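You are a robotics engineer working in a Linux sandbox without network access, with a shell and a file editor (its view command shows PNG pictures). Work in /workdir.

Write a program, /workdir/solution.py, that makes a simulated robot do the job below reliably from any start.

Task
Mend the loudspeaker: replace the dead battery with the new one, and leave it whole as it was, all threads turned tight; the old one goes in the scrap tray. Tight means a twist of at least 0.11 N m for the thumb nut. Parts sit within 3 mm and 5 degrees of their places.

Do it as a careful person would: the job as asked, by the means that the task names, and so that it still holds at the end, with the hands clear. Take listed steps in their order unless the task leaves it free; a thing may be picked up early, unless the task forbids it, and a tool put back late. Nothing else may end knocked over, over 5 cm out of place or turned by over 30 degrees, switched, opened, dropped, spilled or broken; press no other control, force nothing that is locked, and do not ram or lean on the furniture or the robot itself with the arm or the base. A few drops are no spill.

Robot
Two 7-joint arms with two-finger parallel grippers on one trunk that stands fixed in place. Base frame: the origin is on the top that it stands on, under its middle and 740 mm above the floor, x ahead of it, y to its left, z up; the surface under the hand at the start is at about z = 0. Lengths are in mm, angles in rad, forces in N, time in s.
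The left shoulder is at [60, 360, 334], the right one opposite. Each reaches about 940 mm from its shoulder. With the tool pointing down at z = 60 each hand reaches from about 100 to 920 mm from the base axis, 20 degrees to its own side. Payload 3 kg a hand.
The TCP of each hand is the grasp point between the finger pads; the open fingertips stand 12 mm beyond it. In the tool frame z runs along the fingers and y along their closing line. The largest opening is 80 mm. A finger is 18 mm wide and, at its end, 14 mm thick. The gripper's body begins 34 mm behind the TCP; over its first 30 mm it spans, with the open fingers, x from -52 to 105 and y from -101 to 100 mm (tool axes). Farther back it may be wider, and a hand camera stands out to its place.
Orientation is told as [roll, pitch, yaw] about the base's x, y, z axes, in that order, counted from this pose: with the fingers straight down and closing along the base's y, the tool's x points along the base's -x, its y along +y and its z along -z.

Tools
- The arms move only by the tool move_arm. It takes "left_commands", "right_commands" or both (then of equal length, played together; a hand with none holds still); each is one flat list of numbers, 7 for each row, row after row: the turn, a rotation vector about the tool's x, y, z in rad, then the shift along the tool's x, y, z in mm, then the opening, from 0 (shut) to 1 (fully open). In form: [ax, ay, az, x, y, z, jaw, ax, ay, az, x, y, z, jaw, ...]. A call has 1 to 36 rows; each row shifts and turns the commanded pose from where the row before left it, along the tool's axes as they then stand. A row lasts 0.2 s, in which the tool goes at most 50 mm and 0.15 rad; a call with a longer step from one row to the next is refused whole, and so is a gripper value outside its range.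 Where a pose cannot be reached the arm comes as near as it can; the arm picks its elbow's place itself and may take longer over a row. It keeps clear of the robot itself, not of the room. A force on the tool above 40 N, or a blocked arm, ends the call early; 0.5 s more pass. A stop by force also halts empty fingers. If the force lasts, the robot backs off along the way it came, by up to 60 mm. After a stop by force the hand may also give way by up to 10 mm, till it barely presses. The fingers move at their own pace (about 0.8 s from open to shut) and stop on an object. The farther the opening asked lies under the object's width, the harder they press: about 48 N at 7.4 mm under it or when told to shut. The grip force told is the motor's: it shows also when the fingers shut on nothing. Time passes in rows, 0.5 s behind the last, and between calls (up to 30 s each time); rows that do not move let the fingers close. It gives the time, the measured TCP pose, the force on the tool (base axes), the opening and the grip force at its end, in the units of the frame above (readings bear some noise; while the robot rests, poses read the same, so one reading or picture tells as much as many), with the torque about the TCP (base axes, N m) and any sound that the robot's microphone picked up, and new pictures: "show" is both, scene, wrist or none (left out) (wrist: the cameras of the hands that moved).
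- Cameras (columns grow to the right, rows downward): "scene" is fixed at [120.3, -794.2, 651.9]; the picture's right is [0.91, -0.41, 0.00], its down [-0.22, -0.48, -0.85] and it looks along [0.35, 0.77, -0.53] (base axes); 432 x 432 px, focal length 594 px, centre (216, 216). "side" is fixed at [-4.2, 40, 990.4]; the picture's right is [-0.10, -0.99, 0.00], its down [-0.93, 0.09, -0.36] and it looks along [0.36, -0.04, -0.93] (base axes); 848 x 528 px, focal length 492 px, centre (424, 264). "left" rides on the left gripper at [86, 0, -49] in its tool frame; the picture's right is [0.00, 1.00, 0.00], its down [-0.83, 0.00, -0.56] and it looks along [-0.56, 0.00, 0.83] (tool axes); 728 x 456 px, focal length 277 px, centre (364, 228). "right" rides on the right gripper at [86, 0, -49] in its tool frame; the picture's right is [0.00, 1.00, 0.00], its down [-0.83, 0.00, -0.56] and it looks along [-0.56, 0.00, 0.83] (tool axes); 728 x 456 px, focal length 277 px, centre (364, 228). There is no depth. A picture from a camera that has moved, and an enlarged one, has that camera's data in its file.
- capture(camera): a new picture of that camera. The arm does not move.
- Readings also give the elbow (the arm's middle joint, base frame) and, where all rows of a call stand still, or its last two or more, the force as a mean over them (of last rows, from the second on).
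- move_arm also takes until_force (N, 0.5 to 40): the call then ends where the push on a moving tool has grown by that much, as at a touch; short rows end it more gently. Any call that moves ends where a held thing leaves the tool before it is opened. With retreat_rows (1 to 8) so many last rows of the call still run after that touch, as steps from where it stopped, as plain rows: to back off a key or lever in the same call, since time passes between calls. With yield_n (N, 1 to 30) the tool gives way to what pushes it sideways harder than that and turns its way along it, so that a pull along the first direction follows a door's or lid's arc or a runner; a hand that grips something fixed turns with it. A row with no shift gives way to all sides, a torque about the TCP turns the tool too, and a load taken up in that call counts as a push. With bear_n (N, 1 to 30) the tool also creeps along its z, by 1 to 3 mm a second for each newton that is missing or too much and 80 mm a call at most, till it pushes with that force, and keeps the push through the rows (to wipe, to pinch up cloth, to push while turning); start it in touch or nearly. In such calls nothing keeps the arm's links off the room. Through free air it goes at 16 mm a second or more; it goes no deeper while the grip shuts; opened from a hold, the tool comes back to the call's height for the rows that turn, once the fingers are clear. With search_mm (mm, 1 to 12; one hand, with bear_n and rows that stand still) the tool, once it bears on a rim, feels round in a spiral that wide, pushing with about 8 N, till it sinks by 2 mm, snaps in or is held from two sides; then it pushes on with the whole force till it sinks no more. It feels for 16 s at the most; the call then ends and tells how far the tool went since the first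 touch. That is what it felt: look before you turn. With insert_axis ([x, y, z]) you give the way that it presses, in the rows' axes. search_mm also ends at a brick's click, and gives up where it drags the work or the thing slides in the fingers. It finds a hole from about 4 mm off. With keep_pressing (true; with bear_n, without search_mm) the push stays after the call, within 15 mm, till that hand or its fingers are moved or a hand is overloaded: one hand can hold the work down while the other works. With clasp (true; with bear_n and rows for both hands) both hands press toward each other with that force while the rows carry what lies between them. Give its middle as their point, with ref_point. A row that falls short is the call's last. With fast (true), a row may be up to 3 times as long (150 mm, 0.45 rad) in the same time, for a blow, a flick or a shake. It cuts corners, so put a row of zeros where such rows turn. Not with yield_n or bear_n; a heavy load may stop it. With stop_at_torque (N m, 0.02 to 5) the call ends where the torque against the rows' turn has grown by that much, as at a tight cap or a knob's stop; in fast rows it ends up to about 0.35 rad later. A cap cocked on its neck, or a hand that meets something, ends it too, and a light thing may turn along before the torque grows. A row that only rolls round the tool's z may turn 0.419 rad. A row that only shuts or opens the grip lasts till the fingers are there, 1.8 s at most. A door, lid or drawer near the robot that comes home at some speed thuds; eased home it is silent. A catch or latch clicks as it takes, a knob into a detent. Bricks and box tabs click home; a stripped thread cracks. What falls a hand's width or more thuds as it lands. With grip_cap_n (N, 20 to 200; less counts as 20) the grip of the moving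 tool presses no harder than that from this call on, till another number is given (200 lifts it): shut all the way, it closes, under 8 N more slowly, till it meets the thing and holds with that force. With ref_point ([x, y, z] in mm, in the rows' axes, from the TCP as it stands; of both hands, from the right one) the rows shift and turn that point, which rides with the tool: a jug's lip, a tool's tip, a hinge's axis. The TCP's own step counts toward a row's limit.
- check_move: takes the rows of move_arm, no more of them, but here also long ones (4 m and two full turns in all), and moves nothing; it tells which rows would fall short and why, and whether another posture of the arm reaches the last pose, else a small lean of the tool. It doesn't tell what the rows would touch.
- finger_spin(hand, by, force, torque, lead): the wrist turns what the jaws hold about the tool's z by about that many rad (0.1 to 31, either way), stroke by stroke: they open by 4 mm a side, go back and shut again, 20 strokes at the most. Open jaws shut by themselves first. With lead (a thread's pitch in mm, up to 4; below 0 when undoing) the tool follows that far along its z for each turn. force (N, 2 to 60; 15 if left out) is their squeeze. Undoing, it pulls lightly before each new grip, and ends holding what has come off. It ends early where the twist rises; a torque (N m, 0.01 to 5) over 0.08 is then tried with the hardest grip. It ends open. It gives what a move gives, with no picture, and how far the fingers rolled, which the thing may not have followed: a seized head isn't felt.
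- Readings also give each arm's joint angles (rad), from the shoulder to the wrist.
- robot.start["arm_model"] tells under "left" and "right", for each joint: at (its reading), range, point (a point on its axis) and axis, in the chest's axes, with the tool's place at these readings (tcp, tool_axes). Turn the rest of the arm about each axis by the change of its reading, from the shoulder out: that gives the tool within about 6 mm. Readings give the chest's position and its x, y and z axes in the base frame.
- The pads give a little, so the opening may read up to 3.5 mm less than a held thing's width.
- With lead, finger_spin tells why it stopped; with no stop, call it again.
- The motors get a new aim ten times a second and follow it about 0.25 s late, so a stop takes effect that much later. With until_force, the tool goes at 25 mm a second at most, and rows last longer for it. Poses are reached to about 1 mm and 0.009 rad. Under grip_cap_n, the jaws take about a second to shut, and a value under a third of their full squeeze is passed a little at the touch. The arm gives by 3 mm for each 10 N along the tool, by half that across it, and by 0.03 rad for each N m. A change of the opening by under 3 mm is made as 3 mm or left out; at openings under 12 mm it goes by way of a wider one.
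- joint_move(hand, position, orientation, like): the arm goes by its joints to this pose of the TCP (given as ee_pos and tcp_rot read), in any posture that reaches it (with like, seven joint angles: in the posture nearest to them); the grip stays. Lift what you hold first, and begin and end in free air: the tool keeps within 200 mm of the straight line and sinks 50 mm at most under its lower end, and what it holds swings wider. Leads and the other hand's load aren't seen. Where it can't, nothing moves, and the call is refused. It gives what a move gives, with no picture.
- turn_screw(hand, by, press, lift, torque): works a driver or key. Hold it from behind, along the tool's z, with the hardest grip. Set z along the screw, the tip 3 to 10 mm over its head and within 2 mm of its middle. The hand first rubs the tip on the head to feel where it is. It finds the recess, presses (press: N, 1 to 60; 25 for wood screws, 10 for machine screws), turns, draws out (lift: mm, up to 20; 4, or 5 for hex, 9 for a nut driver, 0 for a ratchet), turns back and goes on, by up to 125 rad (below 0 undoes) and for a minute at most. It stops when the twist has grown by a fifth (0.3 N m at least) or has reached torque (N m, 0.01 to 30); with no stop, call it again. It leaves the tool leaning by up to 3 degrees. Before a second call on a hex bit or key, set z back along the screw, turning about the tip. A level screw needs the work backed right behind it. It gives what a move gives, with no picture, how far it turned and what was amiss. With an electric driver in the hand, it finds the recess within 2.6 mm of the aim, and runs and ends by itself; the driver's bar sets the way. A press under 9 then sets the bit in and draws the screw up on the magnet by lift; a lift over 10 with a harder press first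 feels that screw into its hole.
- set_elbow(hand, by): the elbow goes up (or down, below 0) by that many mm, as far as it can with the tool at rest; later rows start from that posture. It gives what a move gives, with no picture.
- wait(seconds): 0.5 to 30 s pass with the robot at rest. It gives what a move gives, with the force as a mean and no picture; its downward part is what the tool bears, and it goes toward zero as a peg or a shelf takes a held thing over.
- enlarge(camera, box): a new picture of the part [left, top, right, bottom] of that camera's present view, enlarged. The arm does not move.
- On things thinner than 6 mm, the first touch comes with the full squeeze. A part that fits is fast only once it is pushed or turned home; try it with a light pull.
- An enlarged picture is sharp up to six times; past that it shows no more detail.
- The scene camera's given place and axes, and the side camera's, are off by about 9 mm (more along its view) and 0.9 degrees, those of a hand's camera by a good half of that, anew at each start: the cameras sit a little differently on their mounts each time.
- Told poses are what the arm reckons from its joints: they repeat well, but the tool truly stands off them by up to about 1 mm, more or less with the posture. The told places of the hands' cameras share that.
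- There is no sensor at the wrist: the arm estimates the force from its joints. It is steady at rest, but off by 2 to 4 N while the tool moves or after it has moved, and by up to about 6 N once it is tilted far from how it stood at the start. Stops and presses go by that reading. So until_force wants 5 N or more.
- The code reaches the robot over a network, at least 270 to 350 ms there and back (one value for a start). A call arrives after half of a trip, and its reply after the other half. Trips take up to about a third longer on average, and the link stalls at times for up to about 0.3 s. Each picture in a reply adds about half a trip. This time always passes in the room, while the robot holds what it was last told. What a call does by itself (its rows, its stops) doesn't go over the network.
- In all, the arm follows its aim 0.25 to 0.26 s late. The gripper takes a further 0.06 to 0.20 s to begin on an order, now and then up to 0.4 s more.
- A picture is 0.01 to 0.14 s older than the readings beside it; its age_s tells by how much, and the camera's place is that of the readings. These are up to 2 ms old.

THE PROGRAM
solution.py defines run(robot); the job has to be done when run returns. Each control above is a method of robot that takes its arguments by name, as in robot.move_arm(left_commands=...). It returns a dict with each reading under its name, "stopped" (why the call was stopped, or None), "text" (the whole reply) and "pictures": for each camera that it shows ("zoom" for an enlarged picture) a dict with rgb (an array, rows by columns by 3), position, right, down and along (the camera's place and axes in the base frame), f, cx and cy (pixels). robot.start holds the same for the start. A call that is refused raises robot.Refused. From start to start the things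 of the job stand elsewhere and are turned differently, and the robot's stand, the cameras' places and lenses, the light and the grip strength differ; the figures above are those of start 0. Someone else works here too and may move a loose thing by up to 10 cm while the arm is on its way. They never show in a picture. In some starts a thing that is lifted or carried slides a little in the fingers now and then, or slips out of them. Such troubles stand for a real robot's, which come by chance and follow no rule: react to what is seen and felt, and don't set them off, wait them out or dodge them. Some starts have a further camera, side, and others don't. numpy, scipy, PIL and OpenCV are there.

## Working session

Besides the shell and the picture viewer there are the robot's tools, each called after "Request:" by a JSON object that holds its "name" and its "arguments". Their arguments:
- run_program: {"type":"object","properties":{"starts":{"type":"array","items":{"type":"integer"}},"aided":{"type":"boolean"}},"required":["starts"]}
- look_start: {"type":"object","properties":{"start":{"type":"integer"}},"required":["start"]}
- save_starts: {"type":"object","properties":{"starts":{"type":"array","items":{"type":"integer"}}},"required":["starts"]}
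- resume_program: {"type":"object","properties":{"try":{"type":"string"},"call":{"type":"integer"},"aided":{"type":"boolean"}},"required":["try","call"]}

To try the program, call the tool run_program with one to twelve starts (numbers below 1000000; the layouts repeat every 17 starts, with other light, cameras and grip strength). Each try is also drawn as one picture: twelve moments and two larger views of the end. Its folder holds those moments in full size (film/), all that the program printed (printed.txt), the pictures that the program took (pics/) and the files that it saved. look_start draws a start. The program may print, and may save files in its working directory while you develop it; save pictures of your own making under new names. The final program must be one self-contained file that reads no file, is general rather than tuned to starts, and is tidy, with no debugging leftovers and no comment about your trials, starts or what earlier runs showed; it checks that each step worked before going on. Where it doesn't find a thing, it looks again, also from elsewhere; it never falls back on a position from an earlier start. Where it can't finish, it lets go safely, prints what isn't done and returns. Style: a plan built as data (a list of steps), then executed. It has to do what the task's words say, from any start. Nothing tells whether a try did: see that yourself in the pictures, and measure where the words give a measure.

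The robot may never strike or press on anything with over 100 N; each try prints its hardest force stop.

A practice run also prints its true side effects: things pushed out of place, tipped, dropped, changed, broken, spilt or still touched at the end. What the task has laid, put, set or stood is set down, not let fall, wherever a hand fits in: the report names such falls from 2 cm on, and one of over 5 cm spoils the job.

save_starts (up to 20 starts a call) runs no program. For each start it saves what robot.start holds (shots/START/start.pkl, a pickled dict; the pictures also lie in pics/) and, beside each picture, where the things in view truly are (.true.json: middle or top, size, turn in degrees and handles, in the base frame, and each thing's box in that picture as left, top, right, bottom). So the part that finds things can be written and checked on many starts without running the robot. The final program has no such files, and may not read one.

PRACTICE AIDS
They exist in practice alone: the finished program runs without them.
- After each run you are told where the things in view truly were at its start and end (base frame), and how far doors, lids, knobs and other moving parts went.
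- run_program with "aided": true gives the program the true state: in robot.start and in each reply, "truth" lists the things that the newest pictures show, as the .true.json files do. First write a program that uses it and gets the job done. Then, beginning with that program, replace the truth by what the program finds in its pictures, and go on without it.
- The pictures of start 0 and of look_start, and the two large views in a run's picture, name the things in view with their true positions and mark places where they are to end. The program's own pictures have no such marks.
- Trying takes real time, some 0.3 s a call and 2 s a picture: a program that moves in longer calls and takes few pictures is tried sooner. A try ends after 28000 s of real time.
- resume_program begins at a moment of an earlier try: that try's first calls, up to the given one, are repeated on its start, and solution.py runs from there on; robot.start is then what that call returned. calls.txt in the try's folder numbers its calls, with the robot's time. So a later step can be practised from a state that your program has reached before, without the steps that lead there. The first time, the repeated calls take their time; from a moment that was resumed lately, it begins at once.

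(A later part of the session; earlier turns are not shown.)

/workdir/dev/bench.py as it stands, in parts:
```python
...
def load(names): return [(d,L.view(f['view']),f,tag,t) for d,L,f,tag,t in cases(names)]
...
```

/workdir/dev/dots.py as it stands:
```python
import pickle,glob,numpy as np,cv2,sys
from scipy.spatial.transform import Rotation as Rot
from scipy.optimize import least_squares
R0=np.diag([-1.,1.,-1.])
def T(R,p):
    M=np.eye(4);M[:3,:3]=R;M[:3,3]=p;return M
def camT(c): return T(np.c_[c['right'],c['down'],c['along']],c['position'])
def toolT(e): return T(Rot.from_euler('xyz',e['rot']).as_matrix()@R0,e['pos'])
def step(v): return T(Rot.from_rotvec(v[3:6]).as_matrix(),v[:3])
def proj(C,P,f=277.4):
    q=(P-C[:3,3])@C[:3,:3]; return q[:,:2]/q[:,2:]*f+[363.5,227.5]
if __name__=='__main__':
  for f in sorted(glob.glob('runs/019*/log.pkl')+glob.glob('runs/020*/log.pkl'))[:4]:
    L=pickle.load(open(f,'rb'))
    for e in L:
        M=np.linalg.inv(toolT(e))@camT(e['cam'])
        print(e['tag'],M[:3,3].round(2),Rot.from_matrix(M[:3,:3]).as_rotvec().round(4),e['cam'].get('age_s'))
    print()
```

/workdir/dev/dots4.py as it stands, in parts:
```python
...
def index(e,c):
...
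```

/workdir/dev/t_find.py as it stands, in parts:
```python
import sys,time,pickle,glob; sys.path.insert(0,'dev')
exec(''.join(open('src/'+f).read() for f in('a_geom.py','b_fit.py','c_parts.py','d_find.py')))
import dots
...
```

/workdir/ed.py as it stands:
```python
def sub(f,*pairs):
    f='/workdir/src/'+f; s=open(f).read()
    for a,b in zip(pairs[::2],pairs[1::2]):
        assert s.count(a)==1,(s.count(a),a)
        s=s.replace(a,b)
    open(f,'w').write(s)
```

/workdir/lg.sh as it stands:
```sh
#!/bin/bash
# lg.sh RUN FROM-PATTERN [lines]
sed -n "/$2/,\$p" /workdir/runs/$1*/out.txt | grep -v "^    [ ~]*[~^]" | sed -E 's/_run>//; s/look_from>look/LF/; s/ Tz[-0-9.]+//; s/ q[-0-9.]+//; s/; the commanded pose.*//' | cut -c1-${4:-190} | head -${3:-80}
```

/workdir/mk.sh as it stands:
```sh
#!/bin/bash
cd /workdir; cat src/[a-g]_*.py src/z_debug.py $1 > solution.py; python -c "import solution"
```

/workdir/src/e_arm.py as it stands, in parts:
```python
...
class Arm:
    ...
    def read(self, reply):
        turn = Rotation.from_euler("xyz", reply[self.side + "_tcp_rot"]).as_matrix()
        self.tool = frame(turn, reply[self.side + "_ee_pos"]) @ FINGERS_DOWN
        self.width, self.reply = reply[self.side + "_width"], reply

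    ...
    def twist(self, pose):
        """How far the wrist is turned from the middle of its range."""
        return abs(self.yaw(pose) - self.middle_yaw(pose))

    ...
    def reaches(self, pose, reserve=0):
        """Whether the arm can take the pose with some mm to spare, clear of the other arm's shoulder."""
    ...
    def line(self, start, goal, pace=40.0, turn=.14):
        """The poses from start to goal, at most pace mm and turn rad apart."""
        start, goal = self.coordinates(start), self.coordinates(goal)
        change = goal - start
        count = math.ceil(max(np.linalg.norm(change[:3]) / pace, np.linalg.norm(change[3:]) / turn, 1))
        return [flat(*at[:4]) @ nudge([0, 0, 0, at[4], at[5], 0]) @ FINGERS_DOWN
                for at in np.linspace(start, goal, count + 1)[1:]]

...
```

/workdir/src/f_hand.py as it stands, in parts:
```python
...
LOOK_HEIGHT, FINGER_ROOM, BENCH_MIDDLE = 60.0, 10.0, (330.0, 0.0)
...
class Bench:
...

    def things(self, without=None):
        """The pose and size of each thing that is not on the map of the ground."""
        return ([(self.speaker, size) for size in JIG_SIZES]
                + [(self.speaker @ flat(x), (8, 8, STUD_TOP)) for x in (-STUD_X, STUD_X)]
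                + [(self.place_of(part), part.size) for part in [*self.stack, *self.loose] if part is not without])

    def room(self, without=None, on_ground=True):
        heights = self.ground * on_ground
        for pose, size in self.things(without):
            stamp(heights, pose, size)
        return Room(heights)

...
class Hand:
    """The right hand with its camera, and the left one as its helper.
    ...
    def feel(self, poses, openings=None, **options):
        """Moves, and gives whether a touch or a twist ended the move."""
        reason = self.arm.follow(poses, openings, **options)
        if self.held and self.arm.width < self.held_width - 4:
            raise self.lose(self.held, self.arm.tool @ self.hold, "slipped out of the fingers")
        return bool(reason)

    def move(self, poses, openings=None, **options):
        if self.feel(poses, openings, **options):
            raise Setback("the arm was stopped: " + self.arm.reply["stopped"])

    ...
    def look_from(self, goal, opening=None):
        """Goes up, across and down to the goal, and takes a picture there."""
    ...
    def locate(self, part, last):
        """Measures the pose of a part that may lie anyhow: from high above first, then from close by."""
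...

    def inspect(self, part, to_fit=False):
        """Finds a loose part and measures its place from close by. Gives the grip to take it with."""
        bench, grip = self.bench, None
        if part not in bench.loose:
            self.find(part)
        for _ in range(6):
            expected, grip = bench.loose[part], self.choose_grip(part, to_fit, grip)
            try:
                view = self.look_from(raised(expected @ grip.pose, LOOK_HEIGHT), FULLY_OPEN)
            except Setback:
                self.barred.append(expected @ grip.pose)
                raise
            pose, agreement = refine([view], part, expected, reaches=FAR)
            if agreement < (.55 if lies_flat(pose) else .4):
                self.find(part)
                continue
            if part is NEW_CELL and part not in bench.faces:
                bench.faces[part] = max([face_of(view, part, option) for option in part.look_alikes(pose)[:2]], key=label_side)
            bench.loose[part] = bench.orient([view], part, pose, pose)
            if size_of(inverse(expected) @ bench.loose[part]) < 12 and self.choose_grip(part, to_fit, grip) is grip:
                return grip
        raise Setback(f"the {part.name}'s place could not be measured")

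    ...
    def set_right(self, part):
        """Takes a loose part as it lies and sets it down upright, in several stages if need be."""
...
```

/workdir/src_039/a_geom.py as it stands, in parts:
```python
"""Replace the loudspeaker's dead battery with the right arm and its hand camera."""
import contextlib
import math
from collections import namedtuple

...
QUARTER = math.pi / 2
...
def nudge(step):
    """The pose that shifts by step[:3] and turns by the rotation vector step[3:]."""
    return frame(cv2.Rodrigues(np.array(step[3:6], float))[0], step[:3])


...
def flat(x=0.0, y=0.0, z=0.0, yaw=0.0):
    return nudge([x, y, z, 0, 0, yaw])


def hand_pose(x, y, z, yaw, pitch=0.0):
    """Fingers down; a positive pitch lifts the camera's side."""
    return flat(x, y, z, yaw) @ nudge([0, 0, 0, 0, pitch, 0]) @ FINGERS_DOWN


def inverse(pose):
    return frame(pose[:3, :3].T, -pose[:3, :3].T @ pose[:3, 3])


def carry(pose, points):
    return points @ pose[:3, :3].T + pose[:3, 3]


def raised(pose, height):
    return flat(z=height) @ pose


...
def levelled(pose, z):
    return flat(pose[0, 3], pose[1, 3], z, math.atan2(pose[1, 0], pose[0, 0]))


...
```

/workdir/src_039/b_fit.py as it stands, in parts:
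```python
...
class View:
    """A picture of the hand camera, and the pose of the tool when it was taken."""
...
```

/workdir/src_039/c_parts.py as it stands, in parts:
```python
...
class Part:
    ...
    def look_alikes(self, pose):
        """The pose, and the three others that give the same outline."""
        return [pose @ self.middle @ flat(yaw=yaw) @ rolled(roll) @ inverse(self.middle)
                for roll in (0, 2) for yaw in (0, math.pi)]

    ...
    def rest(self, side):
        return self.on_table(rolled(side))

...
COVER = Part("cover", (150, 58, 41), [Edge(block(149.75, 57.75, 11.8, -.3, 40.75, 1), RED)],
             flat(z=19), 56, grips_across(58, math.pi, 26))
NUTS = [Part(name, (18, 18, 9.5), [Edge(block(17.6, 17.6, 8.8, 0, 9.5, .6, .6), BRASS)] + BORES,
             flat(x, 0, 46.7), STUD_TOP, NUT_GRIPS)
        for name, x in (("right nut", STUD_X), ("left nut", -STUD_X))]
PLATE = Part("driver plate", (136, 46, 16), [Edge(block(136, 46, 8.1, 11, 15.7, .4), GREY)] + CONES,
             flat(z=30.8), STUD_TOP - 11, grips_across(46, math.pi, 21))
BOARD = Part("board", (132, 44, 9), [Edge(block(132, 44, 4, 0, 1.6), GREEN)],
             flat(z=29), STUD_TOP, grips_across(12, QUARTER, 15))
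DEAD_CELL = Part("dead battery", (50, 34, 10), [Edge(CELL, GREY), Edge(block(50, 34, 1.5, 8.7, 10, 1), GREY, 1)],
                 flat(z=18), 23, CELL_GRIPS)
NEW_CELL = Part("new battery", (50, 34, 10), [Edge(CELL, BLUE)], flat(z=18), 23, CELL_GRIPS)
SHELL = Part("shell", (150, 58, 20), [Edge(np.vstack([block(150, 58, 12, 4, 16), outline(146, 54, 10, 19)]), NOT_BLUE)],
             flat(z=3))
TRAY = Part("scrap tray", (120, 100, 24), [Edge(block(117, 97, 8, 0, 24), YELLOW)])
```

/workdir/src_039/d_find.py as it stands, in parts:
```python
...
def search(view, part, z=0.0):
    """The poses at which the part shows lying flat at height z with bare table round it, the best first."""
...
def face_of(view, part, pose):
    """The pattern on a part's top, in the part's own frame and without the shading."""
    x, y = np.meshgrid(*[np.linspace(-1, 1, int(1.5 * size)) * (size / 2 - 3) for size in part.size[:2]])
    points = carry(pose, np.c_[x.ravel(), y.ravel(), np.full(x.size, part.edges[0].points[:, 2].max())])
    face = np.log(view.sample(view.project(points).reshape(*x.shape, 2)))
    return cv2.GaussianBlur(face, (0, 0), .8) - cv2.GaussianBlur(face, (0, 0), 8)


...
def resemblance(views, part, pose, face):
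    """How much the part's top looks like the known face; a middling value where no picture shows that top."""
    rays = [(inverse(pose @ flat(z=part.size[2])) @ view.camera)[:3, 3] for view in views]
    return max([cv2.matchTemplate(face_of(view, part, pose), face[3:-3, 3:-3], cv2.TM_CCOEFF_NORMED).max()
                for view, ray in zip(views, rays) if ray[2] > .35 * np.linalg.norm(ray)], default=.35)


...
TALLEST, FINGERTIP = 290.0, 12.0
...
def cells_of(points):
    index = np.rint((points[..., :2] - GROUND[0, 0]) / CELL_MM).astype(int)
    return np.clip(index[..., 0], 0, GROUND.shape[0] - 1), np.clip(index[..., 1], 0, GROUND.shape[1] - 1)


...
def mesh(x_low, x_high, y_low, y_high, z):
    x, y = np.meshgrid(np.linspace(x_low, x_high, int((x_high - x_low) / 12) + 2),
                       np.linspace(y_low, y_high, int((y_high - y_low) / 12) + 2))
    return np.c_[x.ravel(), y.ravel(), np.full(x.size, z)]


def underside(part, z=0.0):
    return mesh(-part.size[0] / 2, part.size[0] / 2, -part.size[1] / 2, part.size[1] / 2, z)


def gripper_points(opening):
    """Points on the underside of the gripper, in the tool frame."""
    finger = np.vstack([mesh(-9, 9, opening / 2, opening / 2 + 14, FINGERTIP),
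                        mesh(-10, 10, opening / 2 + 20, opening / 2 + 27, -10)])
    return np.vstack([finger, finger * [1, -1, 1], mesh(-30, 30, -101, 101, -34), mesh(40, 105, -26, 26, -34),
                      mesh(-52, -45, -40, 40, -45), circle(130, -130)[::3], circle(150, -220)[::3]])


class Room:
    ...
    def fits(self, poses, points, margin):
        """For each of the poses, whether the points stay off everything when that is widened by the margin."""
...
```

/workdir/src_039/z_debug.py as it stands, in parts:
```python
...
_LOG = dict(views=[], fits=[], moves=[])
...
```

```bash
cd /workdir; python - <<'E'
from ed import sub
sub('d_find.py','cv2.GaussianBlur(face, (0, 0), 8)','cv2.GaussianBlur(face, (0, 0), 3)','default=.35)','default=.5)')
sub('f_hand.py',
'''    def inspect(self, part, to_fit=False):
''','''    def drag(self, part):
        """Presses the shut fingers on a part that they cannot get round, and slides it into the open if there is a way."""
        arm, room, middle = self.arm, self.bench.room(part), self.bench.loose[part] @ part.middle
        lying, options = levelled(middle, 0), []
        tips = [lying @ hand_pose(0, 0, middle[2, 3] + FINGERTIP, turn * QUARTER) for turn in range(4)]
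        for length, angle in itertools.product((30, 60, 90, 120, 150), np.arange(16) * math.pi / 8):
            way = [flat(*(lying @ flat(yaw=angle))[:3, 0] * along) for along in range(15, length + 1, 15)]
            places = [shift @ lying for shift in way]
            cost = (length + room.cost(places, underside(part), {-2.5: 150, -7.5: 300}).sum()
                    + room.cost(places[-1:], underside(part), {5: 200, 15: 200, 25: 100})[0])
            options += [(cost + 10 * arm.twist(tip), tip, way[-1]) for tip in tips
                        if arm.reaches(tip, 10) and arm.reaches(way[-1] @ tip, 30)
                        and room.fits([shift @ tip for shift in way], gripper_points(0), 0).all()]
        cost, tip, shift = min(options, key=lambda option: option[0], default=(math.inf, None, None))
        if cost > 800:
            return False
        self.look_from(raised(tip, LOOK_HEIGHT), 0)
        self.astray = (part, shift @ self.bench.loose[part])
        self.feel(arm.line(arm.aim, raised(tip, -4), 4), until_force=8)
        self.feel([arm.aim, *arm.line(arm.aim, shift @ arm.aim, 4)], bear_n=8)
        self.locate(*self.astray)
        return True

    def inspect(self, part, to_fit=False):
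''')
sub('a_geom.py','import contextlib\n','import contextlib\nimport itertools\n')
E
cat > dev/restore.py <<'E'
def _restore(robot, run, call, stack):
    L = pickle.load(open("/workdir/runs/%s/log.pkl" % run, "rb"))
    hand = Hand(robot); _LOG["hand"] = hand; b = hand.bench
    hand.eye.mount, hand.eye.table_colour, b.ground = L["mount"], L["table"], L["ground"].astype(np.float32)
    P = {p.name: p for p in (COVER, *NUTS, PLATE, BOARD, DEAD_CELL, NEW_CELL, SHELL, TRAY)}
    b.stack = stack
    for f in L["fits"]:
        e = L["views"][f["view"]]; p = P[f["part"]]
        if e["call"] > call: break
        if f["tag"].endswith("inspect_speaker") and p in (SHELL, PLATE, COVER): b.speaker = levelled(f["pose"] @ inverse(p.seat), 0)
        if f["tag"].endswith("inspect_speaker") and p in (BOARD, PLATE, COVER) and p not in b.faces:
            b.faces[p] = face_of(View(dict(e["cam"], rgb=cv2.imdecode(e["jpg"], 1)), e["tool"], hand.eye), p, f["pose"])
        if f["tag"].endswith("inspect") and p is NEW_CELL and p not in b.faces:
            v = View(dict(e["cam"], rgb=cv2.imdecode(e["jpg"], 1)), e["tool"], hand.eye)
            b.faces[p] = max([face_of(v, p, o) for o in p.look_alikes(f["pose"])[:2]], key=label_side)
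        if f["tag"].endswith(("lay_aside", "inspect")) and p not in stack: b.loose[p] = f["pose"]
    for e in L["views"]:
        for o in e["truth"] or []:
            if e["call"] <= call and "centre" in o and o["name"] in ("scrap tray", "new battery") and P[o["name"]] not in stack and o["foot_top_z"][0] < 2:
                b.loose[P[o["name"]]] = flat(*o["centre"][:2], 0, math.radians(o["yaw"]))
    return hand
E
cat dev/restore.py > dev/x8.py; cat >> dev/x8.py <<'E'
def _run(robot):
    x = robot.start["right_ee_pos"][0]
    if x < 300: hand = _restore(robot, "044_start81", 198, [SHELL, NEW_CELL, BOARD]); last = flat(241, 106, 0, -1.57)
    else: hand = _restore(robot, "044_start79", 137, [SHELL, DEAD_CELL, BOARD]); last = flat(345, -30, 0, -.7)
    hand.locate(PLATE, last)
    print("While", hand.drag(PLATE))
    hand.set_right(PLATE)
E
./mk.sh dev/x8.py
```

```text
(no output)
```

Request:
{"name": "resume_program", "arguments": {"try": "044_start81", "call": 198, "aided": true}}

```text
start 81: the program ran to its end; ended at 838 s after 9 calls; force stops 0; side effects: sp cover is still touched; picture: runs/045_start81/film.png
truly, at the start (base frame, mm): new battery middle [270.0, -116.0, 5.0], turned -110.0 degrees; grille cover middle [318.0, 130.0, 40.0], turned -90.0 degrees; scrap tray top [431.0, -51.0, 4.0], turned 74.0 degrees; leaflet middle [625.0, 15.0, 133.0], turned -89.0 degrees; power bank sleeve middle [468.0, -325.0, 41.0], turned -90.0 degrees; scrap tray middle [431.0, -51.0, 12.0], turned -106.0 degrees
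truly, at the end (base frame, mm): new battery middle [318.0, 131.0, 23.0], turned -90.0 degrees; amplifier board middle [319.0, 131.0, 34.0], turned -90.0 degrees; driver plate middle [241.0, 106.0, 8.0], turned -89.0 degrees; thumb nut middle [221.0, -40.0, 5.0], turned 30.0 degrees; thumb nut middle [400.0, 260.0, 5.0], turned 117.0 degrees; grille cover middle [182.0, 127.0, 21.0], turned -91.0 degrees; dead battery middle [432.0, -49.0, 9.0], turned -166.0 degrees; scrap tray top [431.0, -51.0, 4.0], turned 74.0 degrees; speaker back shell middle [318.0, 130.0, 28.0], turned -90.0 degrees; scrap tray middle [431.0, -51.0, 12.0], turned -106.0 degrees; round cell middle [258.0, -280.0, 36.0], turned -90.0 degrees; round cell middle [258.0, -314.0, 36.0], turned -90.0 degrees; leaflet middle [625.0, 15.0, 133.0], turned -89.0 degrees; round cell middle [258.0, -348.0, 36.0], turned -90.0 degrees; round cell middle [258.0, -382.0, 36.0], turned -90.0 degrees; power bank sleeve middle [468.0, -325.0, 41.0], turned -90.0 degrees
While False
CRASH Traceback (most recent call last): cpu 18
```

Request:
{"name": "resume_program", "arguments": {"try": "044_start79", "call": 137, "aided": true}}

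```text
start 79: the program ran to its end; ended at 650 s after 23 calls; force stops 0; side effects: none; picture: runs/046_start79/film.png
truly, at the start (base frame, mm): new battery middle [398.0, 24.0, 5.0], turned -154.0 degrees; grille cover middle [318.0, 130.0, 40.0], turned -90.0 degrees; scrap tray top [297.0, -107.0, 4.0], turned 101.0 degrees; leaflet middle [571.0, 18.0, 133.0], turned -86.0 degrees; power bank sleeve middle [468.0, -325.0, 41.0], turned -90.0 degrees; speaker back shell middle [318.0, 130.0, 28.0], turned -90.0 degrees; scrap tray middle [297.0, -107.0, 12.0], turned -79.0 degrees; upper cell spacer middle [403.0, -390.0, 12.0], turned -90.0 degrees; round cell middle [258.0, -280.0, 36.0], turned -90.0 degrees; round cell middle [258.0, -314.0, 36.0], turned -90.0 degrees
truly, at the end (base frame, mm): new battery middle [398.0, 24.0, 5.0], turned -154.0 degrees; amplifier board middle [317.0, 130.0, 34.0], turned -90.0 degrees; driver plate middle [279.0, 274.0, 8.0], turned -180.0 degrees; thumb nut middle [369.0, 286.0, 5.0], turned -40.0 degrees; thumb nut middle [296.0, 336.0, 5.0], turned 115.0 degrees; grille cover middle [205.0, 126.0, 21.0], turned -90.0 degrees; dead battery middle [317.0, 130.0, 23.0], turned -90.0 degrees; scrap tray top [291.0, -116.0, 4.0], turned 103.0 degrees; speaker back shell middle [318.0, 131.0, 28.0], turned -90.0 degrees; leaflet middle [571.0, 18.0, 133.0], turned -86.0 degrees; scrap tray middle [291.0, -116.0, 12.0], turned -77.0 degrees
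While True cpu 40
```

```bash
cd /workdir; ./lg.sh 046_start79 "tri" 24 220; ./lg.sh 045_start81 "tri" 14 220
```

```text
     tri v2 driver plate ['(346.0 -27.2 17.9 | 141.9 t30.4) a0.96', '(301.9 9.0 6.0 | -158.8 t143.9) a0.50', '(387.2 -59.1 17.6 | 142.2 t30.3) a0.48'] TRUE [([345.0, -30.0, 12.0], -38.0, 30, [-6.0, 31.0])]
#4 t542 locate>look_round>LF (345.3 -27.3 108.3 | 90.2 t0.2) d[-0.7, -0.1, 0.4] F[0.0, 0.4, 2.7] w80.2
#5 t547 locate>look_round>LF (345.5 -27.4 108.0 | -150.2 t0.2) d[-0.5, -0.2, 0.1] F[0.3, 0.4, 1.1] w80.2
#6 t555 locate>look_round>LF (345.7 -27.4 108.0 | -30.0 t0.2) d[-0.3, -0.2, 0.1] F[-1.0, 1.0, 0.8] w80.2
     tri v5 driver plate ['(346.9 -27.6 16.9 | 142.0 t29.8) a0.96'] TRUE [([345.0, -30.0, 12.0], -38.0, 30, [-6.0, 31.0])]
     note driver plate (342.8 -32.8 5.3 | -38.0 t29.8)
#7 t569 drag>LF (346.2 -27.5 89.0 | 52.0 t0.3) d[-0.7, 0.1, 0.1] F[-0.8, -0.8, 2.0] w0.0
#8 t573 drag (346.1 -27.8 36.7 | 52.0 t0.3) d[-0.8, -0.2, 11.8] F[0.4, 0.8, 3.3] w0.0 stopped in row 16: TOUCH
#9 t576 drag (375.1 -35.9 28.2 | 52.0 t0.2) d[-0.7, -0.3, -8.5] F[-0.5, 1.2, 4.1] w0.0
#10 t580 drag>locate>look_down>LF (372.9 -73.3 319.9 | 90.1 t17.3) d[1.2, -0.5, -0.1] F[-0.4, 1.8, 1.4] w80.2
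#11 t583 drag>locate>look_down>LF (342.3 17.2 320.5 | 90.1 t17.3) d[0.6, 0.0, 0.5] F[-0.3, 0.3, 1.7] w80.2
#12 t586 drag>locate>look_down>LF (422.3 -163.1 319.8 | 90.1 t17.3) d[0.6, -0.3, -0.2] F[-0.4, 1.3, 2.5] w80.2
     tri v9 driver plate ['(349.1 -32.3 14.8 | 140.7 t3.2) a0.99', '(389.6 -65.2 14.5 | 141.0 t5.7) a0.47', '(309.7 -0.1 13.1 | 139.2 t13.0) a0.49'] TRUE [([350.0, -33.0, 8.0], -39.0, 0, [0.0, 16.0])]
#13 t600 drag>locate>look_round>LF (349.0 -32.5 105.0 | 90.0 t0.4) d[-0.1, -0.2, 0.2] F[-0.2, 1.2, 1.2] w80.2
#14 t605 drag>locate>look_round>LF (348.8 -32.9 104.6 | -150.3 t0.3) d[-0.3, -0.6, -0.2] F[-0.3, 1.6, 1.3] w80.2
#15 t613 drag>locate>look_round>LF (349.2 -32.7 104.8 | -30.0 t0.3) d[0.1, -0.4, 0.0] F[0.3, 0.5, 1.4] w80.2
     tri v12 driver plate ['(350.1 -32.9 13.7 | 140.7 t0.3) a0.88'] TRUE [([350.0, -33.0, 8.0], -39.0, 0, [0.0, 16.0])]
     note driver plate (350.1 -32.9 0.4 | -39.3 t0.3)
While True
     grip 7 0 False
#16 t624 set_right>inspect>LF (305.0 3.3 83.1 | -39.4 t0.5) d[-0.2, -0.6, -0.5] F[-1.2, 0.4, 2.5] w80.2
     fit v15 driver plate (350.1 -32.9 0.4 | -39.3 t0.3) -> (350.2 -33.2 0.4 | -39.2 t0.3) a0.93 TRUE [350.0, -33.0] -39.0 0 z0.0
     grip 7 0 False
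#17 t629 set_right>grasp (304.8 2.8 23.2 | -39.5 t0.5) d[-0.5, -0.8, -0.4] F[0.1, 0.5, 3.0] w55.9
     tri v4 driver plate ['(241.2 105.6 5.1 | 88.7 t168.6) a0.98', '(291.6 47.5 19.6 | 178.3 t116.6) a0.58', '(248.5 50.0 23.2 | -16.0 t161.6) a0.36'] TRUE [([241.0, 106.0, 8.0], -89.0, 180, [0.0, 16.0])]
#4 t804 locate>look_round>LF (240.9 104.9 95.2 | 90.0 t0.1) d[-0.3, -0.7, 0.1] F[-0.5, 0.4, 1.0] w79.7
#5 t809 locate>look_round>LF (241.3 104.8 95.4 | -150.1 t0.1) d[0.1, -0.8, 0.3] F[-0.9, -0.4, 0.9] w79.7
#6 t817 locate>look_round>LF (241.4 105.1 95.3 | -30.0 t0.2) d[0.2, -0.5, 0.2] F[-1.2, -0.4, 0.8] w79.7
     tri v7 driver plate ['(240.4 105.8 2.7 | 79.7 t176.1) a0.71'] TRUE [([241.0, 106.0, 8.0], -89.0, 180, [0.0, 16.0])]
     note driver plate (239.5 105.9 16.0 | -100.3 t176.1)
While False
     grip 92 2 True
#7 t831 set_right>inspect>LF (241.7 47.2 73.6 | 92.2 t4.1) d[0.0, -0.7, 0.7] F[0.9, 0.8, 0.6] w79.7
     fit v10 driver plate (239.5 105.9 16.0 | -100.3 t176.1) -> (240.1 104.9 16.0 | -100.7 t176.1) a0.85 TRUE [241.0, 106.0] -89.0 180 z0.0
     grip 102 2 True
     grip 102 2 True
#8 t834 set_right>inspect>LF (241.9 47.0 74.7 | 92.0 t17.1) d[0.1, 0.0, -0.3] F[-1.0, 0.5, 0.1] w79.7
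     fit v11 driver plate (240.1 104.9 16.0 | -100.7 t176.1) -> (240.2 108.7 16.0 | -100.7 t176.1) a0.83 TRUE [241.0, 106.0] -89.0 180 z0.0
```

```bash
cd /workdir; python - <<'E'
import re
from ed import sub
s=open('src/f_hand.py').read()
a=s.index('    def drag('); b=s.index('    def inspect(self, part, to_fit')
s=s[:a]+'''    def shove(self, part):
        """Pushes a part that the fingers cannot get round into the open, if there is a way. Gives whether there was."""
        arm, room, middle = self.arm, self.bench.room(part), self.bench.loose[part] @ part.middle
        options = []
        for turn, flip, length in itertools.product(range(4), (-1, 1), range(30, 181, 30)):
            ahead, half = levelled(middle, 0) @ flat(yaw=turn * QUARTER), part.size[turn % 2] / 2
            tips = [ahead @ hand_pose(along - half - 14, 0, FINGERTIP + 2.5, flip * QUARTER) for along in range(-18, length + 1, 6)]
            front = mesh(half, half + length, -part.size[1] / 4, part.size[1] / 4, middle[2, 3])
            end = flat(*ahead[:3, 0] * length) @ levelled(middle, 0)
            if (all(arm.reaches(tip, 10) for tip in tips) and room.fits([ahead], front, 0)[0]
                    and room.fits([raised(tip, 2) for tip in tips], gripper_points(0), 0).all()):
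                cost = room.cost([end], underside(part), {0: 1000, 10: 200, 20: 100})[0]
                options.append((cost + length + 10 * arm.twist(tips[0]), tips, end))
        cost, tips, end = min(options, key=lambda option: option[0], default=(math.inf, None, None))
        if cost >= 1000:
            return False
        self.look_from(raised(tips[0], LOOK_HEIGHT), 0)
        if not self.feel(arm.line(arm.aim, tips[0], 5), until_force=10):
            self.feel([*tips, tips[-2]], until_force=15)
        self.locate(part, end @ inverse(levelled(middle, 0)) @ self.bench.loose[part])
        return True

'''+s[b:]
open('src/f_hand.py','w').write(s)
E
sed -i 's/hand.drag/hand.shove/' dev/x8.py; ./mk.sh dev/x8.py
```

```text
(no output)
```

Request:
{"name": "resume_program", "arguments": {"try": "044_start81", "call": 198, "aided": true}}

```text
start 81: the program ran to its end; ended at 838 s after 9 calls; force stops 0; side effects: sp cover is still touched; picture: runs/047_start81/film.png
truly, at the start (base frame, mm): new battery middle [270.0, -116.0, 5.0], turned -110.0 degrees; grille cover middle [318.0, 130.0, 40.0], turned -90.0 degrees; scrap tray top [431.0, -51.0, 4.0], turned 74.0 degrees; leaflet middle [625.0, 15.0, 133.0], turned -89.0 degrees; power bank sleeve middle [468.0, -325.0, 41.0], turned -90.0 degrees; scrap tray middle [431.0, -51.0, 12.0], turned -106.0 degrees
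truly, at the end (base frame, mm): new battery middle [318.0, 131.0, 23.0], turned -90.0 degrees; amplifier board middle [319.0, 131.0, 34.0], turned -90.0 degrees; driver plate middle [241.0, 106.0, 8.0], turned -89.0 degrees; thumb nut middle [221.0, -40.0, 5.0], turned 30.0 degrees; thumb nut middle [400.0, 260.0, 5.0], turned 117.0 degrees; grille cover middle [183.0, 127.0, 21.0], turned -91.0 degrees; dead battery middle [432.0, -49.0, 9.0], turned -166.0 degrees; scrap tray top [431.0, -51.0, 4.0], turned 74.0 degrees; speaker back shell middle [318.0, 130.0, 28.0], turned -90.0 degrees; scrap tray middle [431.0, -51.0, 12.0], turned -106.0 degrees; round cell middle [258.0, -280.0, 36.0], turned -90.0 degrees; round cell middle [258.0, -314.0, 36.0], turned -90.0 degrees; leaflet middle [625.0, 15.0, 133.0], turned -89.0 degrees; round cell middle [258.0, -348.0, 36.0], turned -90.0 degrees; round cell middle [258.0, -382.0, 36.0], turned -90.0 degrees; power bank sleeve middle [468.0, -325.0, 41.0], turned -90.0 degrees
While False
CRASH Traceback (most recent call last): cpu 18
```

Request:
{"name": "resume_program", "arguments": {"try": "044_start79", "call": 137, "aided": true}}

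```text
start 79: the program ran to its end; ended at 571 s after 8 calls; force stops 0; side effects: none; picture: runs/048_start79/film.png
truly, at the start (base frame, mm): new battery middle [398.0, 24.0, 5.0], turned -154.0 degrees; grille cover middle [318.0, 130.0, 40.0], turned -90.0 degrees; scrap tray top [297.0, -107.0, 4.0], turned 101.0 degrees; leaflet middle [571.0, 18.0, 133.0], turned -86.0 degrees; power bank sleeve middle [468.0, -325.0, 41.0], turned -90.0 degrees; speaker back shell middle [318.0, 130.0, 28.0], turned -90.0 degrees; scrap tray middle [297.0, -107.0, 12.0], turned -79.0 degrees; upper cell spacer middle [403.0, -390.0, 12.0], turned -90.0 degrees; round cell middle [258.0, -280.0, 36.0], turned -90.0 degrees; round cell middle [258.0, -314.0, 36.0], turned -90.0 degrees
truly, at the end (base frame, mm): new battery middle [398.0, 24.0, 5.0], turned -154.0 degrees; amplifier board middle [317.0, 130.0, 34.0], turned -90.0 degrees; driver plate middle [345.0, -30.0, 12.0], turned -38.0 degrees; thumb nut middle [369.0, 286.0, 5.0], turned -40.0 degrees; thumb nut middle [296.0, 336.0, 5.0], turned 115.0 degrees; grille cover middle [205.0, 126.0, 21.0], turned -90.0 degrees; scrap tray top [296.0, -108.0, 4.0], turned 102.0 degrees; scrap tray middle [296.0, -108.0, 12.0], turned -78.0 degrees; speaker back shell middle [318.0, 131.0, 28.0], turned -90.0 degrees; leaflet middle [571.0, 18.0, 133.0], turned -86.0 degrees; round cell middle [258.0, -280.0, 36.0], turned -90.0 degrees; round cell middle [258.0, -314.0, 36.0], turned -90.0 degrees; round cell middle [258.0, -348.0, 36.0], turned -90.0 degrees; power bank sleeve middle [468.0, -325.0, 41.0], turned -90.0 degrees; round cell middle [258.0, -382.0, 36.0], turned -90.0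 degrees; lower cell spacer middle [338.0, -390.0, 7.0], turned -90.0 degrees
While False
CRASH Traceback (most recent call last): cpu 19
```

```bash
cd /workdir; cat > dev/off.py <<'E'
exec(open('dev/lib.py').read())
_LOG={}
exec(open('dev/restore.py').read())
class FakeRobot:
    start=pickle.load(open('shots/0/start.pkl','rb'))
def show(room,name='/tmp/a.png',marks=()):
    h=room.heights[:240,120:440]; im=cv2.applyColorMap(np.clip(np.sqrt(h)*22,0,255).astype(np.uint8),cv2.COLORMAP_JET); im[h==0]=255
    for pts,c in marks:
        r,k=cells_of(pts); ok=(r<240)&(k>=120)&(k<440); im[r[ok],k[ok]-120]=c
    return cv2.resize(im[::-1,::-1],None,fx=2,fy=2,interpolation=cv2.INTER_NEAREST)
E
python - <<'E'
exec(open('dev/off.py').read())
ims=[]
for run,call,stack,pose in [("044_start81",198,[SHELL,NEW_CELL,BOARD],flat(241,106,0,-1.553)@PLATE.rest(2)),("044_start79",137,[SHELL,DEAD_CELL,BOARD],flat(342.7,-32.8,5.1,np.radians(-38))@nudge([0,0,0,-.52,0,0]))]:
    h=_restore(FakeRobot,run,call,stack); part=PLATE; h.bench.loose[part]=pose; arm=h.arm; room=h.bench.room(part); middle=pose@part.middle; print(middle[:3,3])
    for turn,flip,length in itertools.product(range(4),(-1,1),(30,90,150)):
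        ahead, half = levelled(middle, 0) @ flat(yaw=turn * QUARTER), part.size[turn % 2] / 2
        tips = [ahead @ hand_pose(along - half - 14, 0, FINGERTIP + 2.5, flip * QUARTER) for along in range(-18, length + 1, 6)]
        front = mesh(half, half + length, -part.size[1] / 4, part.size[1] / 4, middle[2, 3])
        end = flat(*ahead[:3, 0] * length) @ levelled(middle, 0)
        print(turn,flip,length,all(arm.reaches(tip, 10) for tip in tips),room.fits([ahead], front, 0)[0],''.join('01'[int(x)] for x in room.fits([raised(tip, 2) for tip in tips], gripper_points(0), 0)),room.cost([end], underside(part), {0: 1000, 10: 200, 20: 100})[0])
    ims.append(show(room,marks=[(carry(levelled(middle,0),underside(part)),0)]))
cv2.imwrite('/tmp/a.png',np.hstack(ims))
E
```

```text
[241.   106.     2.65]
0 -1 30 True True 000000000 1300
0 -1 90 True True 0000000000000000000 1300
0 -1 150 True True 00000000000000000000000000000 1300
0 1 30 True True 000000000 1300
0 1 90 True True 0000000000000000000 1300
0 1 150 True True 00000000000000000000000000000 1300
1 -1 30 False False 000000000 1300
1 -1 90 False False 0000000000000100000 1300
1 -1 150 False False 00000000000001000000000000000 300
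1 1 30 True False 000000000 1300
1 1 90 True False 0000000000000100000 1300
1 1 150 True False 00000000000001000000000000000 300
2 -1 30 True False 111100000 1300
2 -1 90 True False 1111000000000000000 1300
2 -1 150 True False 11110000000000000000000000000 1300
2 1 30 True False 111100000 1300
2 1 90 True False 1111000000000000000 1300
2 1 150 True False 11110000000000000000000000000 1300
3 -1 30 True False 000001000 1300
3 -1 90 True False 0000010000000000000 300
3 -1 150 True False 00000100000000000000000001111 300
3 1 30 False False 000001000 1300
3 1 90 False False 0000010000000000000 300
3 1 150 False False 00000100000000000000000001111 300
[346.78389795 -27.57284899  16.68538605]
0 -1 30 True True 000000001 1300
0 -1 90 True True 0000000011111111111 1300
0 -1 150 False False 00000000111111111111111111100 1300
0 1 30 True True 111111111 1300
0 1 90 True True 1111111111111111111 1300
0 1 150 True False 11111111111111111111111111100 1300
1 -1 30 True True 000000000 1300
1 -1 90 True True 0000000001111110000 1300
1 -1 150 True True 00000000011111100000000000000 1300
1 1 30 True True 000000000 1300
1 1 90 True True 0000000001111110000 1300
1 1 150 True True 00000000011111100000000000000 1300
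2 -1 30 True True 000000011 1300
2 -1 90 True False 0000000111111111111 1300
2 -1 150 True False 00000001111111111111111111111 1300
2 1 30 False True 000000011 1300
2 1 90 False False 0000000111111111111 1300
2 1 150 False False 00000001111111111111111111000 1300
3 -1 30 True False 000001111 1300
3 -1 90 True False 0000011111100000000 1300
3 -1 150 True False 00000111111000000000000000000 1300
3 1 30 True False 000001111 1300
3 1 90 True False 0000011111100000000 1300
3 1 150 True False 00000111111000000000000000000 1300
```

View /tmp/a.png

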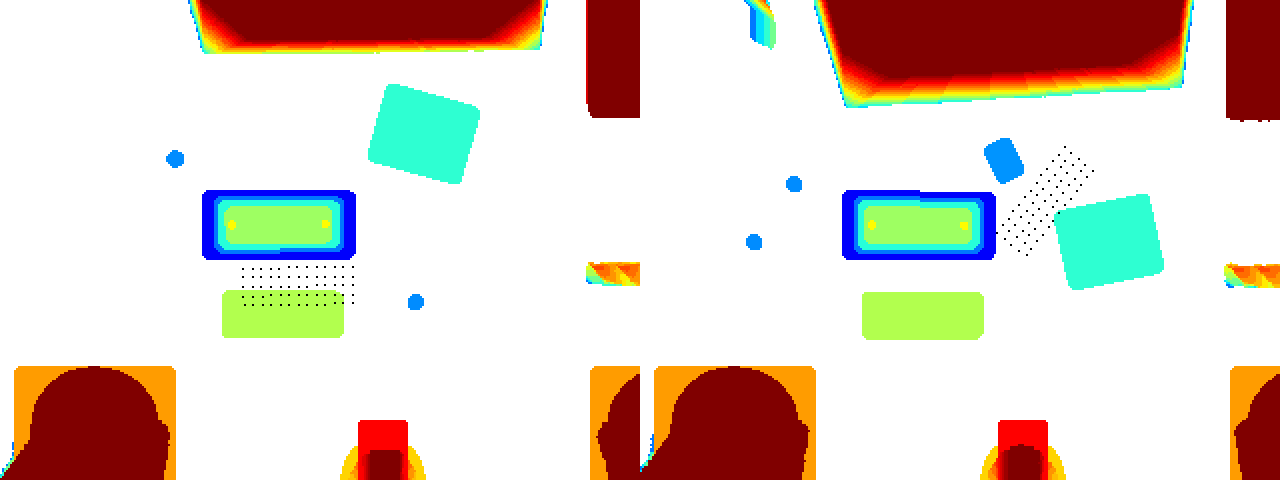

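```bash
cd /workdir; python - <<'E'
import glob,re
n=0
for f in sorted(glob.glob('runs/0[2-4]*/out.txt')):
    L=open(f).read().splitlines()
    ng=sum('grasp>look' in l or ('unscrew>look' in l) for l in L)
    n+=sum('lower>' in l and 'look_from>look' in l for l in L)
    for k,l in enumerate(L):
        if 'slipped out' in l and l.startswith('While') and not any('DROPPING' in x for x in L[k-3:k]):
            prev=[x for x in L[:k] if x.startswith('#')][-2:]
            g=lambda x:(re.search(r' (\S+) \(([-0-9.]+) ([-0-9.]+) ([-0-9.]+)',x).groups())
            nxt=[x for x in L[k:k+40] if 'tri v' in x or 'note' in x][:2]
            t=re.search(r'TRUE (.*)',nxt[-1]) if nxt else None
            print(f[5:-8],l.split(': the ')[-1][:14],[(a.split('>')[-3:][0][:8],int(float(b)),int(float(c)),int(float(d))) for a,b,c,d in map(g,prev)],'->',re.sub(r'\.0','',t.group(1))[:84] if t else '', prev[-1].split(' q')[-1][4:60])
print(n)
E
```

```text
025_start35 cover slipped  [('remove', 268, 79, 49), ('lower', 295, 289, 79)] ->  stopped in row 17: the held thing left the tool; the com
025_start39 dead battery s [('take_out', 316, 229, 35), ('scrap', 264, -35, 91)] ->  stopped in row 20: the held thing left the tool; the com
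025_start45 driver plate s [('fetch', 190, -39, 21), ('lower', 190, -38, 59)] ->  stopped in row 4: the held thing left the tool; the comm
030_start42 board slipped  [('take_out', 319, 29, 44), ('lower', 269, 199, 76)] -> [([278, 185, 11], 13, 6, [0, 22])] stopped in row 18: the held thing left the tool; the com
030_start42 While the new  [('flip', 188, 138, 13), ('turn_ove', 188, 138, 66)] ->   stopped in row 5: the held thing left the tool; the com
030_start44 cover slipped  [('_run', 317, 230, 51), ('lower', 317, 230, 92)] -> [([318, 230, 41], -90, 0, [20, 61])] stopped in row 4: the held thing left the tool; the comm
033_start61 driver plate s [('fetch', 206, -24, 20), ('lower', 317, 229, 88)] -> [([274, 215, 12], -90, 25, [-6, 29])] stopped in row 20: the held thing left the tool; the com
033_start64 driver plate s [('take_out', 316, 129, 51), ('lower', 309, 335, 75)] -> [([310, 334, 8], -89, 0, [0, 16])] stopped in row 17: the held thing left the tool; the com
033_start64 right nut slip [('fetch', 236, -40, 13), ('lower', 276, 16, 86)] -> [([401, 304, 5], 27, 0, [0, 10]), ([273, 9, 5], 143, 0, [0, 10])] stopped in row 22: the held thing left the tool; the com
033_start65 cover slipped  [('remove', 268, 80, 50), ('lower', 265, -69, 83)] -> [([261, -37, 31], -175, 86, [0, 61])] stopped in row 22: the held thing left the tool; the com
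033_start65 cover slipped  [('fetch', 265, -69, 26), ('lower', 264, -68, 117)] -> [([265, -68, 21], -177, 0, [0, 41])] stopped in row 8: the held thing left the tool; the comm
038_start71 new battery sl [('fetch', 353, -40, 17), ('_drop_fr', 318, 129, 87)] -> [([379, 134, 14], 27, 1, [8, 19])] stopped in row 16: the held thing left the tool; the com
039_start74 right nut slip [('set_righ', 188, 126, 14), ('lower', 188, 126, 60)] -> [([176, 125, 9], 0, 90, [-4, 21])] stopped in row 5: the held thing left the tool; the comm
039_start74 right nut slip [('fetch', 183, 125, 14), ('lower', 198, 116, 87)] -> [([268, 188, 51], -90, 0, [47, 56]), ([193, 121, 5], -32, 0, [0, 10])] stopped in row 13: the held thing left the tool; the com
039_start74 left nut slipp [('remove', 267, 187, 68), ('lower', 354, -160, 86)] -> [([349, -133, 5], 73, 0, [0, 10]), ([268, 72, 51], 175, 0, [47, 56])] stopped in row 19: the held thing left the tool; the com
039_start74 left nut slipp [('set_righ', 396, -141, 15), ('lower', 323, -52, 133)] -> [([369, -139, 9], -72, 90, [-4, 21]), ([268, 72, 51], 175, 0, [47, 56])]  heard: thud stopped in row 16: the held thing left the 
039_start74 left nut slipp [('set_righ', 368, -139, 18), ('lower', 368, -139, 154)] -> [([333, -30, 9], -72, 90, [-4, 21]), ([268, 72, 51], 175, 0, [47, 56])]  heard: thud stopped in row 12: the held thing left the 
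039_start74 left nut slipp [('set_righ', 332, -29, 18), ('lower', 279, 18, 82)] -> [([216, -21, 9], -179, 90, [-3, 20]), ([268, 72, 51], 175, 0, [47, 56])] stopped in row 15: the held thing left the tool; the com
043_start76 right nut slip [('remove', 318, -27, 68), ('lower', 298, 198, 85)] -> [([318, 88, 51], -90, 0, [47, 56]), ([301, 162, 5], 121, 0, [0, 10])] stopped in row 13: the held thing left the tool; the com
044_start73 dead battery s [('take_out', 318, 228, 35), ('_drop_fr', 265, -38, 91)] -> [([267, -41, 9], -61, 0, [4, 14])] stopped in row 19: the held thing left the tool; the com
044_start81 driver plate s [('take_out', 318, 129, 51), ('_drop_fr', 324, 334, 74)] -> [([325, 338, 8], -89, 0, [0, 16])] stopped in row 17: the held thing left the tool; the com
922
```

```bash
cd /workdir; grep -n "room(\|things(" src/*.py | grep -v "def \|slide_room"; python - <<'E'
import re
from ed import sub
s=open('src/f_hand.py').read()
a=s.index('    def shove('); b=s.index('    def inspect(self, part, to_fit')
s=s[:a]+'''    def shove(self, part):
        """Pushes a part that the fingers cannot get round toward the open. Gives whether there was a way."""
        arm, bench, fingers, options = self.arm, self.bench, gripper_points(0), []
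        room, fixed = bench.room(part), bench.room(*[other for other in bench.loose if other is not TRAY])
        middle = bench.loose[part] @ part.middle
        for turn, flip, length in itertools.product(range(4), (-1, 1), range(30, 181, 15)):
            ahead, half = levelled(middle, 0) @ flat(yaw=turn * QUARTER), part.size[turn % 2] / 2
            tips = [ahead @ hand_pose(along - half - 14, 0, FINGERTIP + 4.5, flip * QUARTER) for along in range(-15, length + 1, 5)]
            lane = mesh(half, half + length, -part.size[1] / 4, part.size[1] / 4, middle[2, 3])
            if (arm.reaches(tips[0], 10) and arm.reaches(tips[-1], 10) and room.fits(tips[:1], fingers, 0)[0]
                    and fixed.fits(tips, fingers, 0).all() and fixed.fits([ahead], lane, 0)[0]):
                shift = flat(*ahead[:3, 0] * length)
                cost = room.cost([shift @ levelled(middle, 0)], underside(part), dict.fromkeys((-10, -5, 0, 10, 20), 150))
                options.append((cost[0] + length + 10 * arm.twist(tips[0]), shift, [raised(tip, -2.5) for tip in tips]))
        if not options:
            return False
        _, shift, tips = min(options, key=lambda option: option[0])
        self.look_from(raised(tips[0], LOOK_HEIGHT), 0)
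        if not self.feel(arm.line(arm.aim, raised(tips[0], 2.5), 5), until_force=10):
            self.feel(tips, until_force=15)
        self.move([flat(*-5 * shift[:3, 3] / np.linalg.norm(shift[:3, 3])) @ arm.aim])
        self.locate(part, shift @ bench.loose[part])
        return True

'''+s[b:]
open('src/f_hand.py','w').write(s)
sub('f_hand.py','def things(self, without=None):','def things(self, *without):','if part is not without])','if part not in without])',
'def room(self, without=None, on_ground=True):','def room(self, *without, on_ground=True):','in self.things(without):','in self.things(*without):')
E
sed -i 's/    hand.locate(PLATE, last)/    if x < 300: hand.bench.loose[COVER] = flat(177, 126, 0, -1.623)\n    hand.locate(PLATE, last)/' dev/x8.py; ./mk.sh dev/x8.py; grep -n "spot v.* cover" runs/044_start81/out.txt | tail -9
```

```text
src/f_hand.py:34:        for pose, size in self.things(without):
src/f_hand.py:50:        clear = self.room(part, on_ground=False).fits([levelled(pose, 0)], underside(part), 0)[0]
src/f_hand.py:59:        others = self.room(part, on_ground=last is not None)
src/f_hand.py:117:        known, ground = self.bench.room(on_ground=False), Room(self.bench.ground)
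src/f_hand.py:170:        costs = (self.bench.room().cost(options, gripper_points(FULLY_OPEN), {0: 1000, 12: 300})
src/f_hand.py:183:        self.astray, room = (part, last), bench.room(TRAY)
src/f_hand.py:207:        room, place, costs = self.bench.room(part), self.bench.loose[part], []
src/f_hand.py:222:        arm, room, middle = self.arm, self.bench.room(part), self.bench.loose[part] @ part.middle
src/f_hand.py:357:        arm, part, room = self.arm, self.held, self.bench.room()
src/f_hand.py:378:        costs = (self.bench.room(TRAY).cost(hands, gripper_points(arm.width + FINGER_ROOM), {0: 1000, 10: 100, 25: 20})
src/g_job.py:40:    bench.ground = carve(views, bench.things())
317:     spot v78 cover (205.3 126.3 0.0 | -90.0 t0.0)
343:     spot v84 cover (205.1 125.7 0.0 | -90.0 t0.0)
379:     spot v92 cover (182.5 127.1 0.0 | -90.9 t0.0)
400:     spot v100 cover (182.1 126.4 0.0 | -91.4 t0.0)
418:     spot v104 cover (182.1 126.1 -0.0 | -91.5 t0.0)
436:     spot v108 cover (182.1 126.6 0.0 | -91.8 t0.0)
462:     spot v114 cover (181.9 127.2 0.0 | -91.9 t0.0)
480:     spot v118 cover (182.2 125.7 0.0 | -92.3 t0.0)
498:     spot v122 cover (181.5 126.4 0.0 | -92.3 t0.0)
```

Request:
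{"name": "resume_program", "arguments": {"try": "044_start81", "call": 198, "aided": true}}

```text
start 81: the program ran to its end; ended at 923 s after 23 calls; force stops 0; side effects: none; picture: runs/049_start81/film.png
truly, at the start (base frame, mm): new battery middle [270.0, -116.0, 5.0], turned -110.0 degrees; grille cover middle [318.0, 130.0, 40.0], turned -90.0 degrees; scrap tray top [431.0, -51.0, 4.0], turned 74.0 degrees; leaflet middle [625.0, 15.0, 133.0], turned -89.0 degrees; power bank sleeve middle [468.0, -325.0, 41.0], turned -90.0 degrees; scrap tray middle [431.0, -51.0, 12.0], turned -106.0 degrees
truly, at the end (base frame, mm): new battery middle [318.0, 131.0, 23.0], turned -90.0 degrees; amplifier board middle [319.0, 131.0, 34.0], turned -90.0 degrees; driver plate middle [240.0, 135.0, 8.0], turned -88.0 degrees; thumb nut middle [221.0, -40.0, 5.0], turned 30.0 degrees; thumb nut middle [400.0, 260.0, 5.0], turned 117.0 degrees; grille cover middle [183.0, 127.0, 21.0], turned -91.0 degrees; dead battery middle [432.0, -49.0, 9.0], turned -166.0 degrees; scrap tray top [431.0, -51.0, 4.0], turned 74.0 degrees; speaker back shell middle [318.0, 130.0, 28.0], turned -90.0 degrees; scrap tray middle [431.0, -51.0, 12.0], turned -106.0 degrees; round cell middle [258.0, -280.0, 36.0], turned -90.0 degrees; leaflet middle [625.0, 15.0, 133.0], turned -89.0 degrees; round cell middle [258.0, -314.0, 36.0], turned -90.0 degrees; round cell middle [258.0, -348.0, 36.0], turned -90.0 degrees
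While True
CRASH Traceback (most recent call last): cpu 33
```

Request:
{"name": "resume_program", "arguments": {"try": "044_start79", "call": 137, "aided": true}}

```text
start 79: the program ran to its end; ended at 693 s after 38 calls; force stops 0; side effects: none; picture: runs/050_start79/film.png
truly, at the start (base frame, mm): new battery middle [398.0, 24.0, 5.0], turned -154.0 degrees; grille cover middle [318.0, 130.0, 40.0], turned -90.0 degrees; scrap tray top [297.0, -107.0, 4.0], turned 101.0 degrees; leaflet middle [571.0, 18.0, 133.0], turned -86.0 degrees; power bank sleeve middle [468.0, -325.0, 41.0], turned -90.0 degrees; speaker back shell middle [318.0, 130.0, 28.0], turned -90.0 degrees; scrap tray middle [297.0, -107.0, 12.0], turned -79.0 degrees; upper cell spacer middle [403.0, -390.0, 12.0], turned -90.0 degrees; round cell middle [258.0, -280.0, 36.0], turned -90.0 degrees; round cell middle [258.0, -314.0, 36.0], turned -90.0 degrees
truly, at the end (base frame, mm): new battery middle [398.0, 24.0, 5.0], turned -154.0 degrees; amplifier board middle [317.0, 130.0, 34.0], turned -90.0 degrees; driver plate middle [279.0, 277.0, 8.0], turned -179.0 degrees; thumb nut middle [369.0, 286.0, 5.0], turned -40.0 degrees; thumb nut middle [296.0, 336.0, 5.0], turned 115.0 degrees; grille cover middle [205.0, 126.0, 21.0], turned -90.0 degrees; dead battery middle [317.0, 130.0, 23.0], turned -90.0 degrees; scrap tray top [296.0, -109.0, 4.0], turned 102.0 degrees; speaker back shell middle [318.0, 131.0, 28.0], turned -90.0 degrees; leaflet middle [571.0, 18.0, 133.0], turned -86.0 degrees; scrap tray middle [296.0, -109.0, 12.0], turned -78.0 degrees
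While True
CRASH Traceback (most recent call last): cpu 39
```

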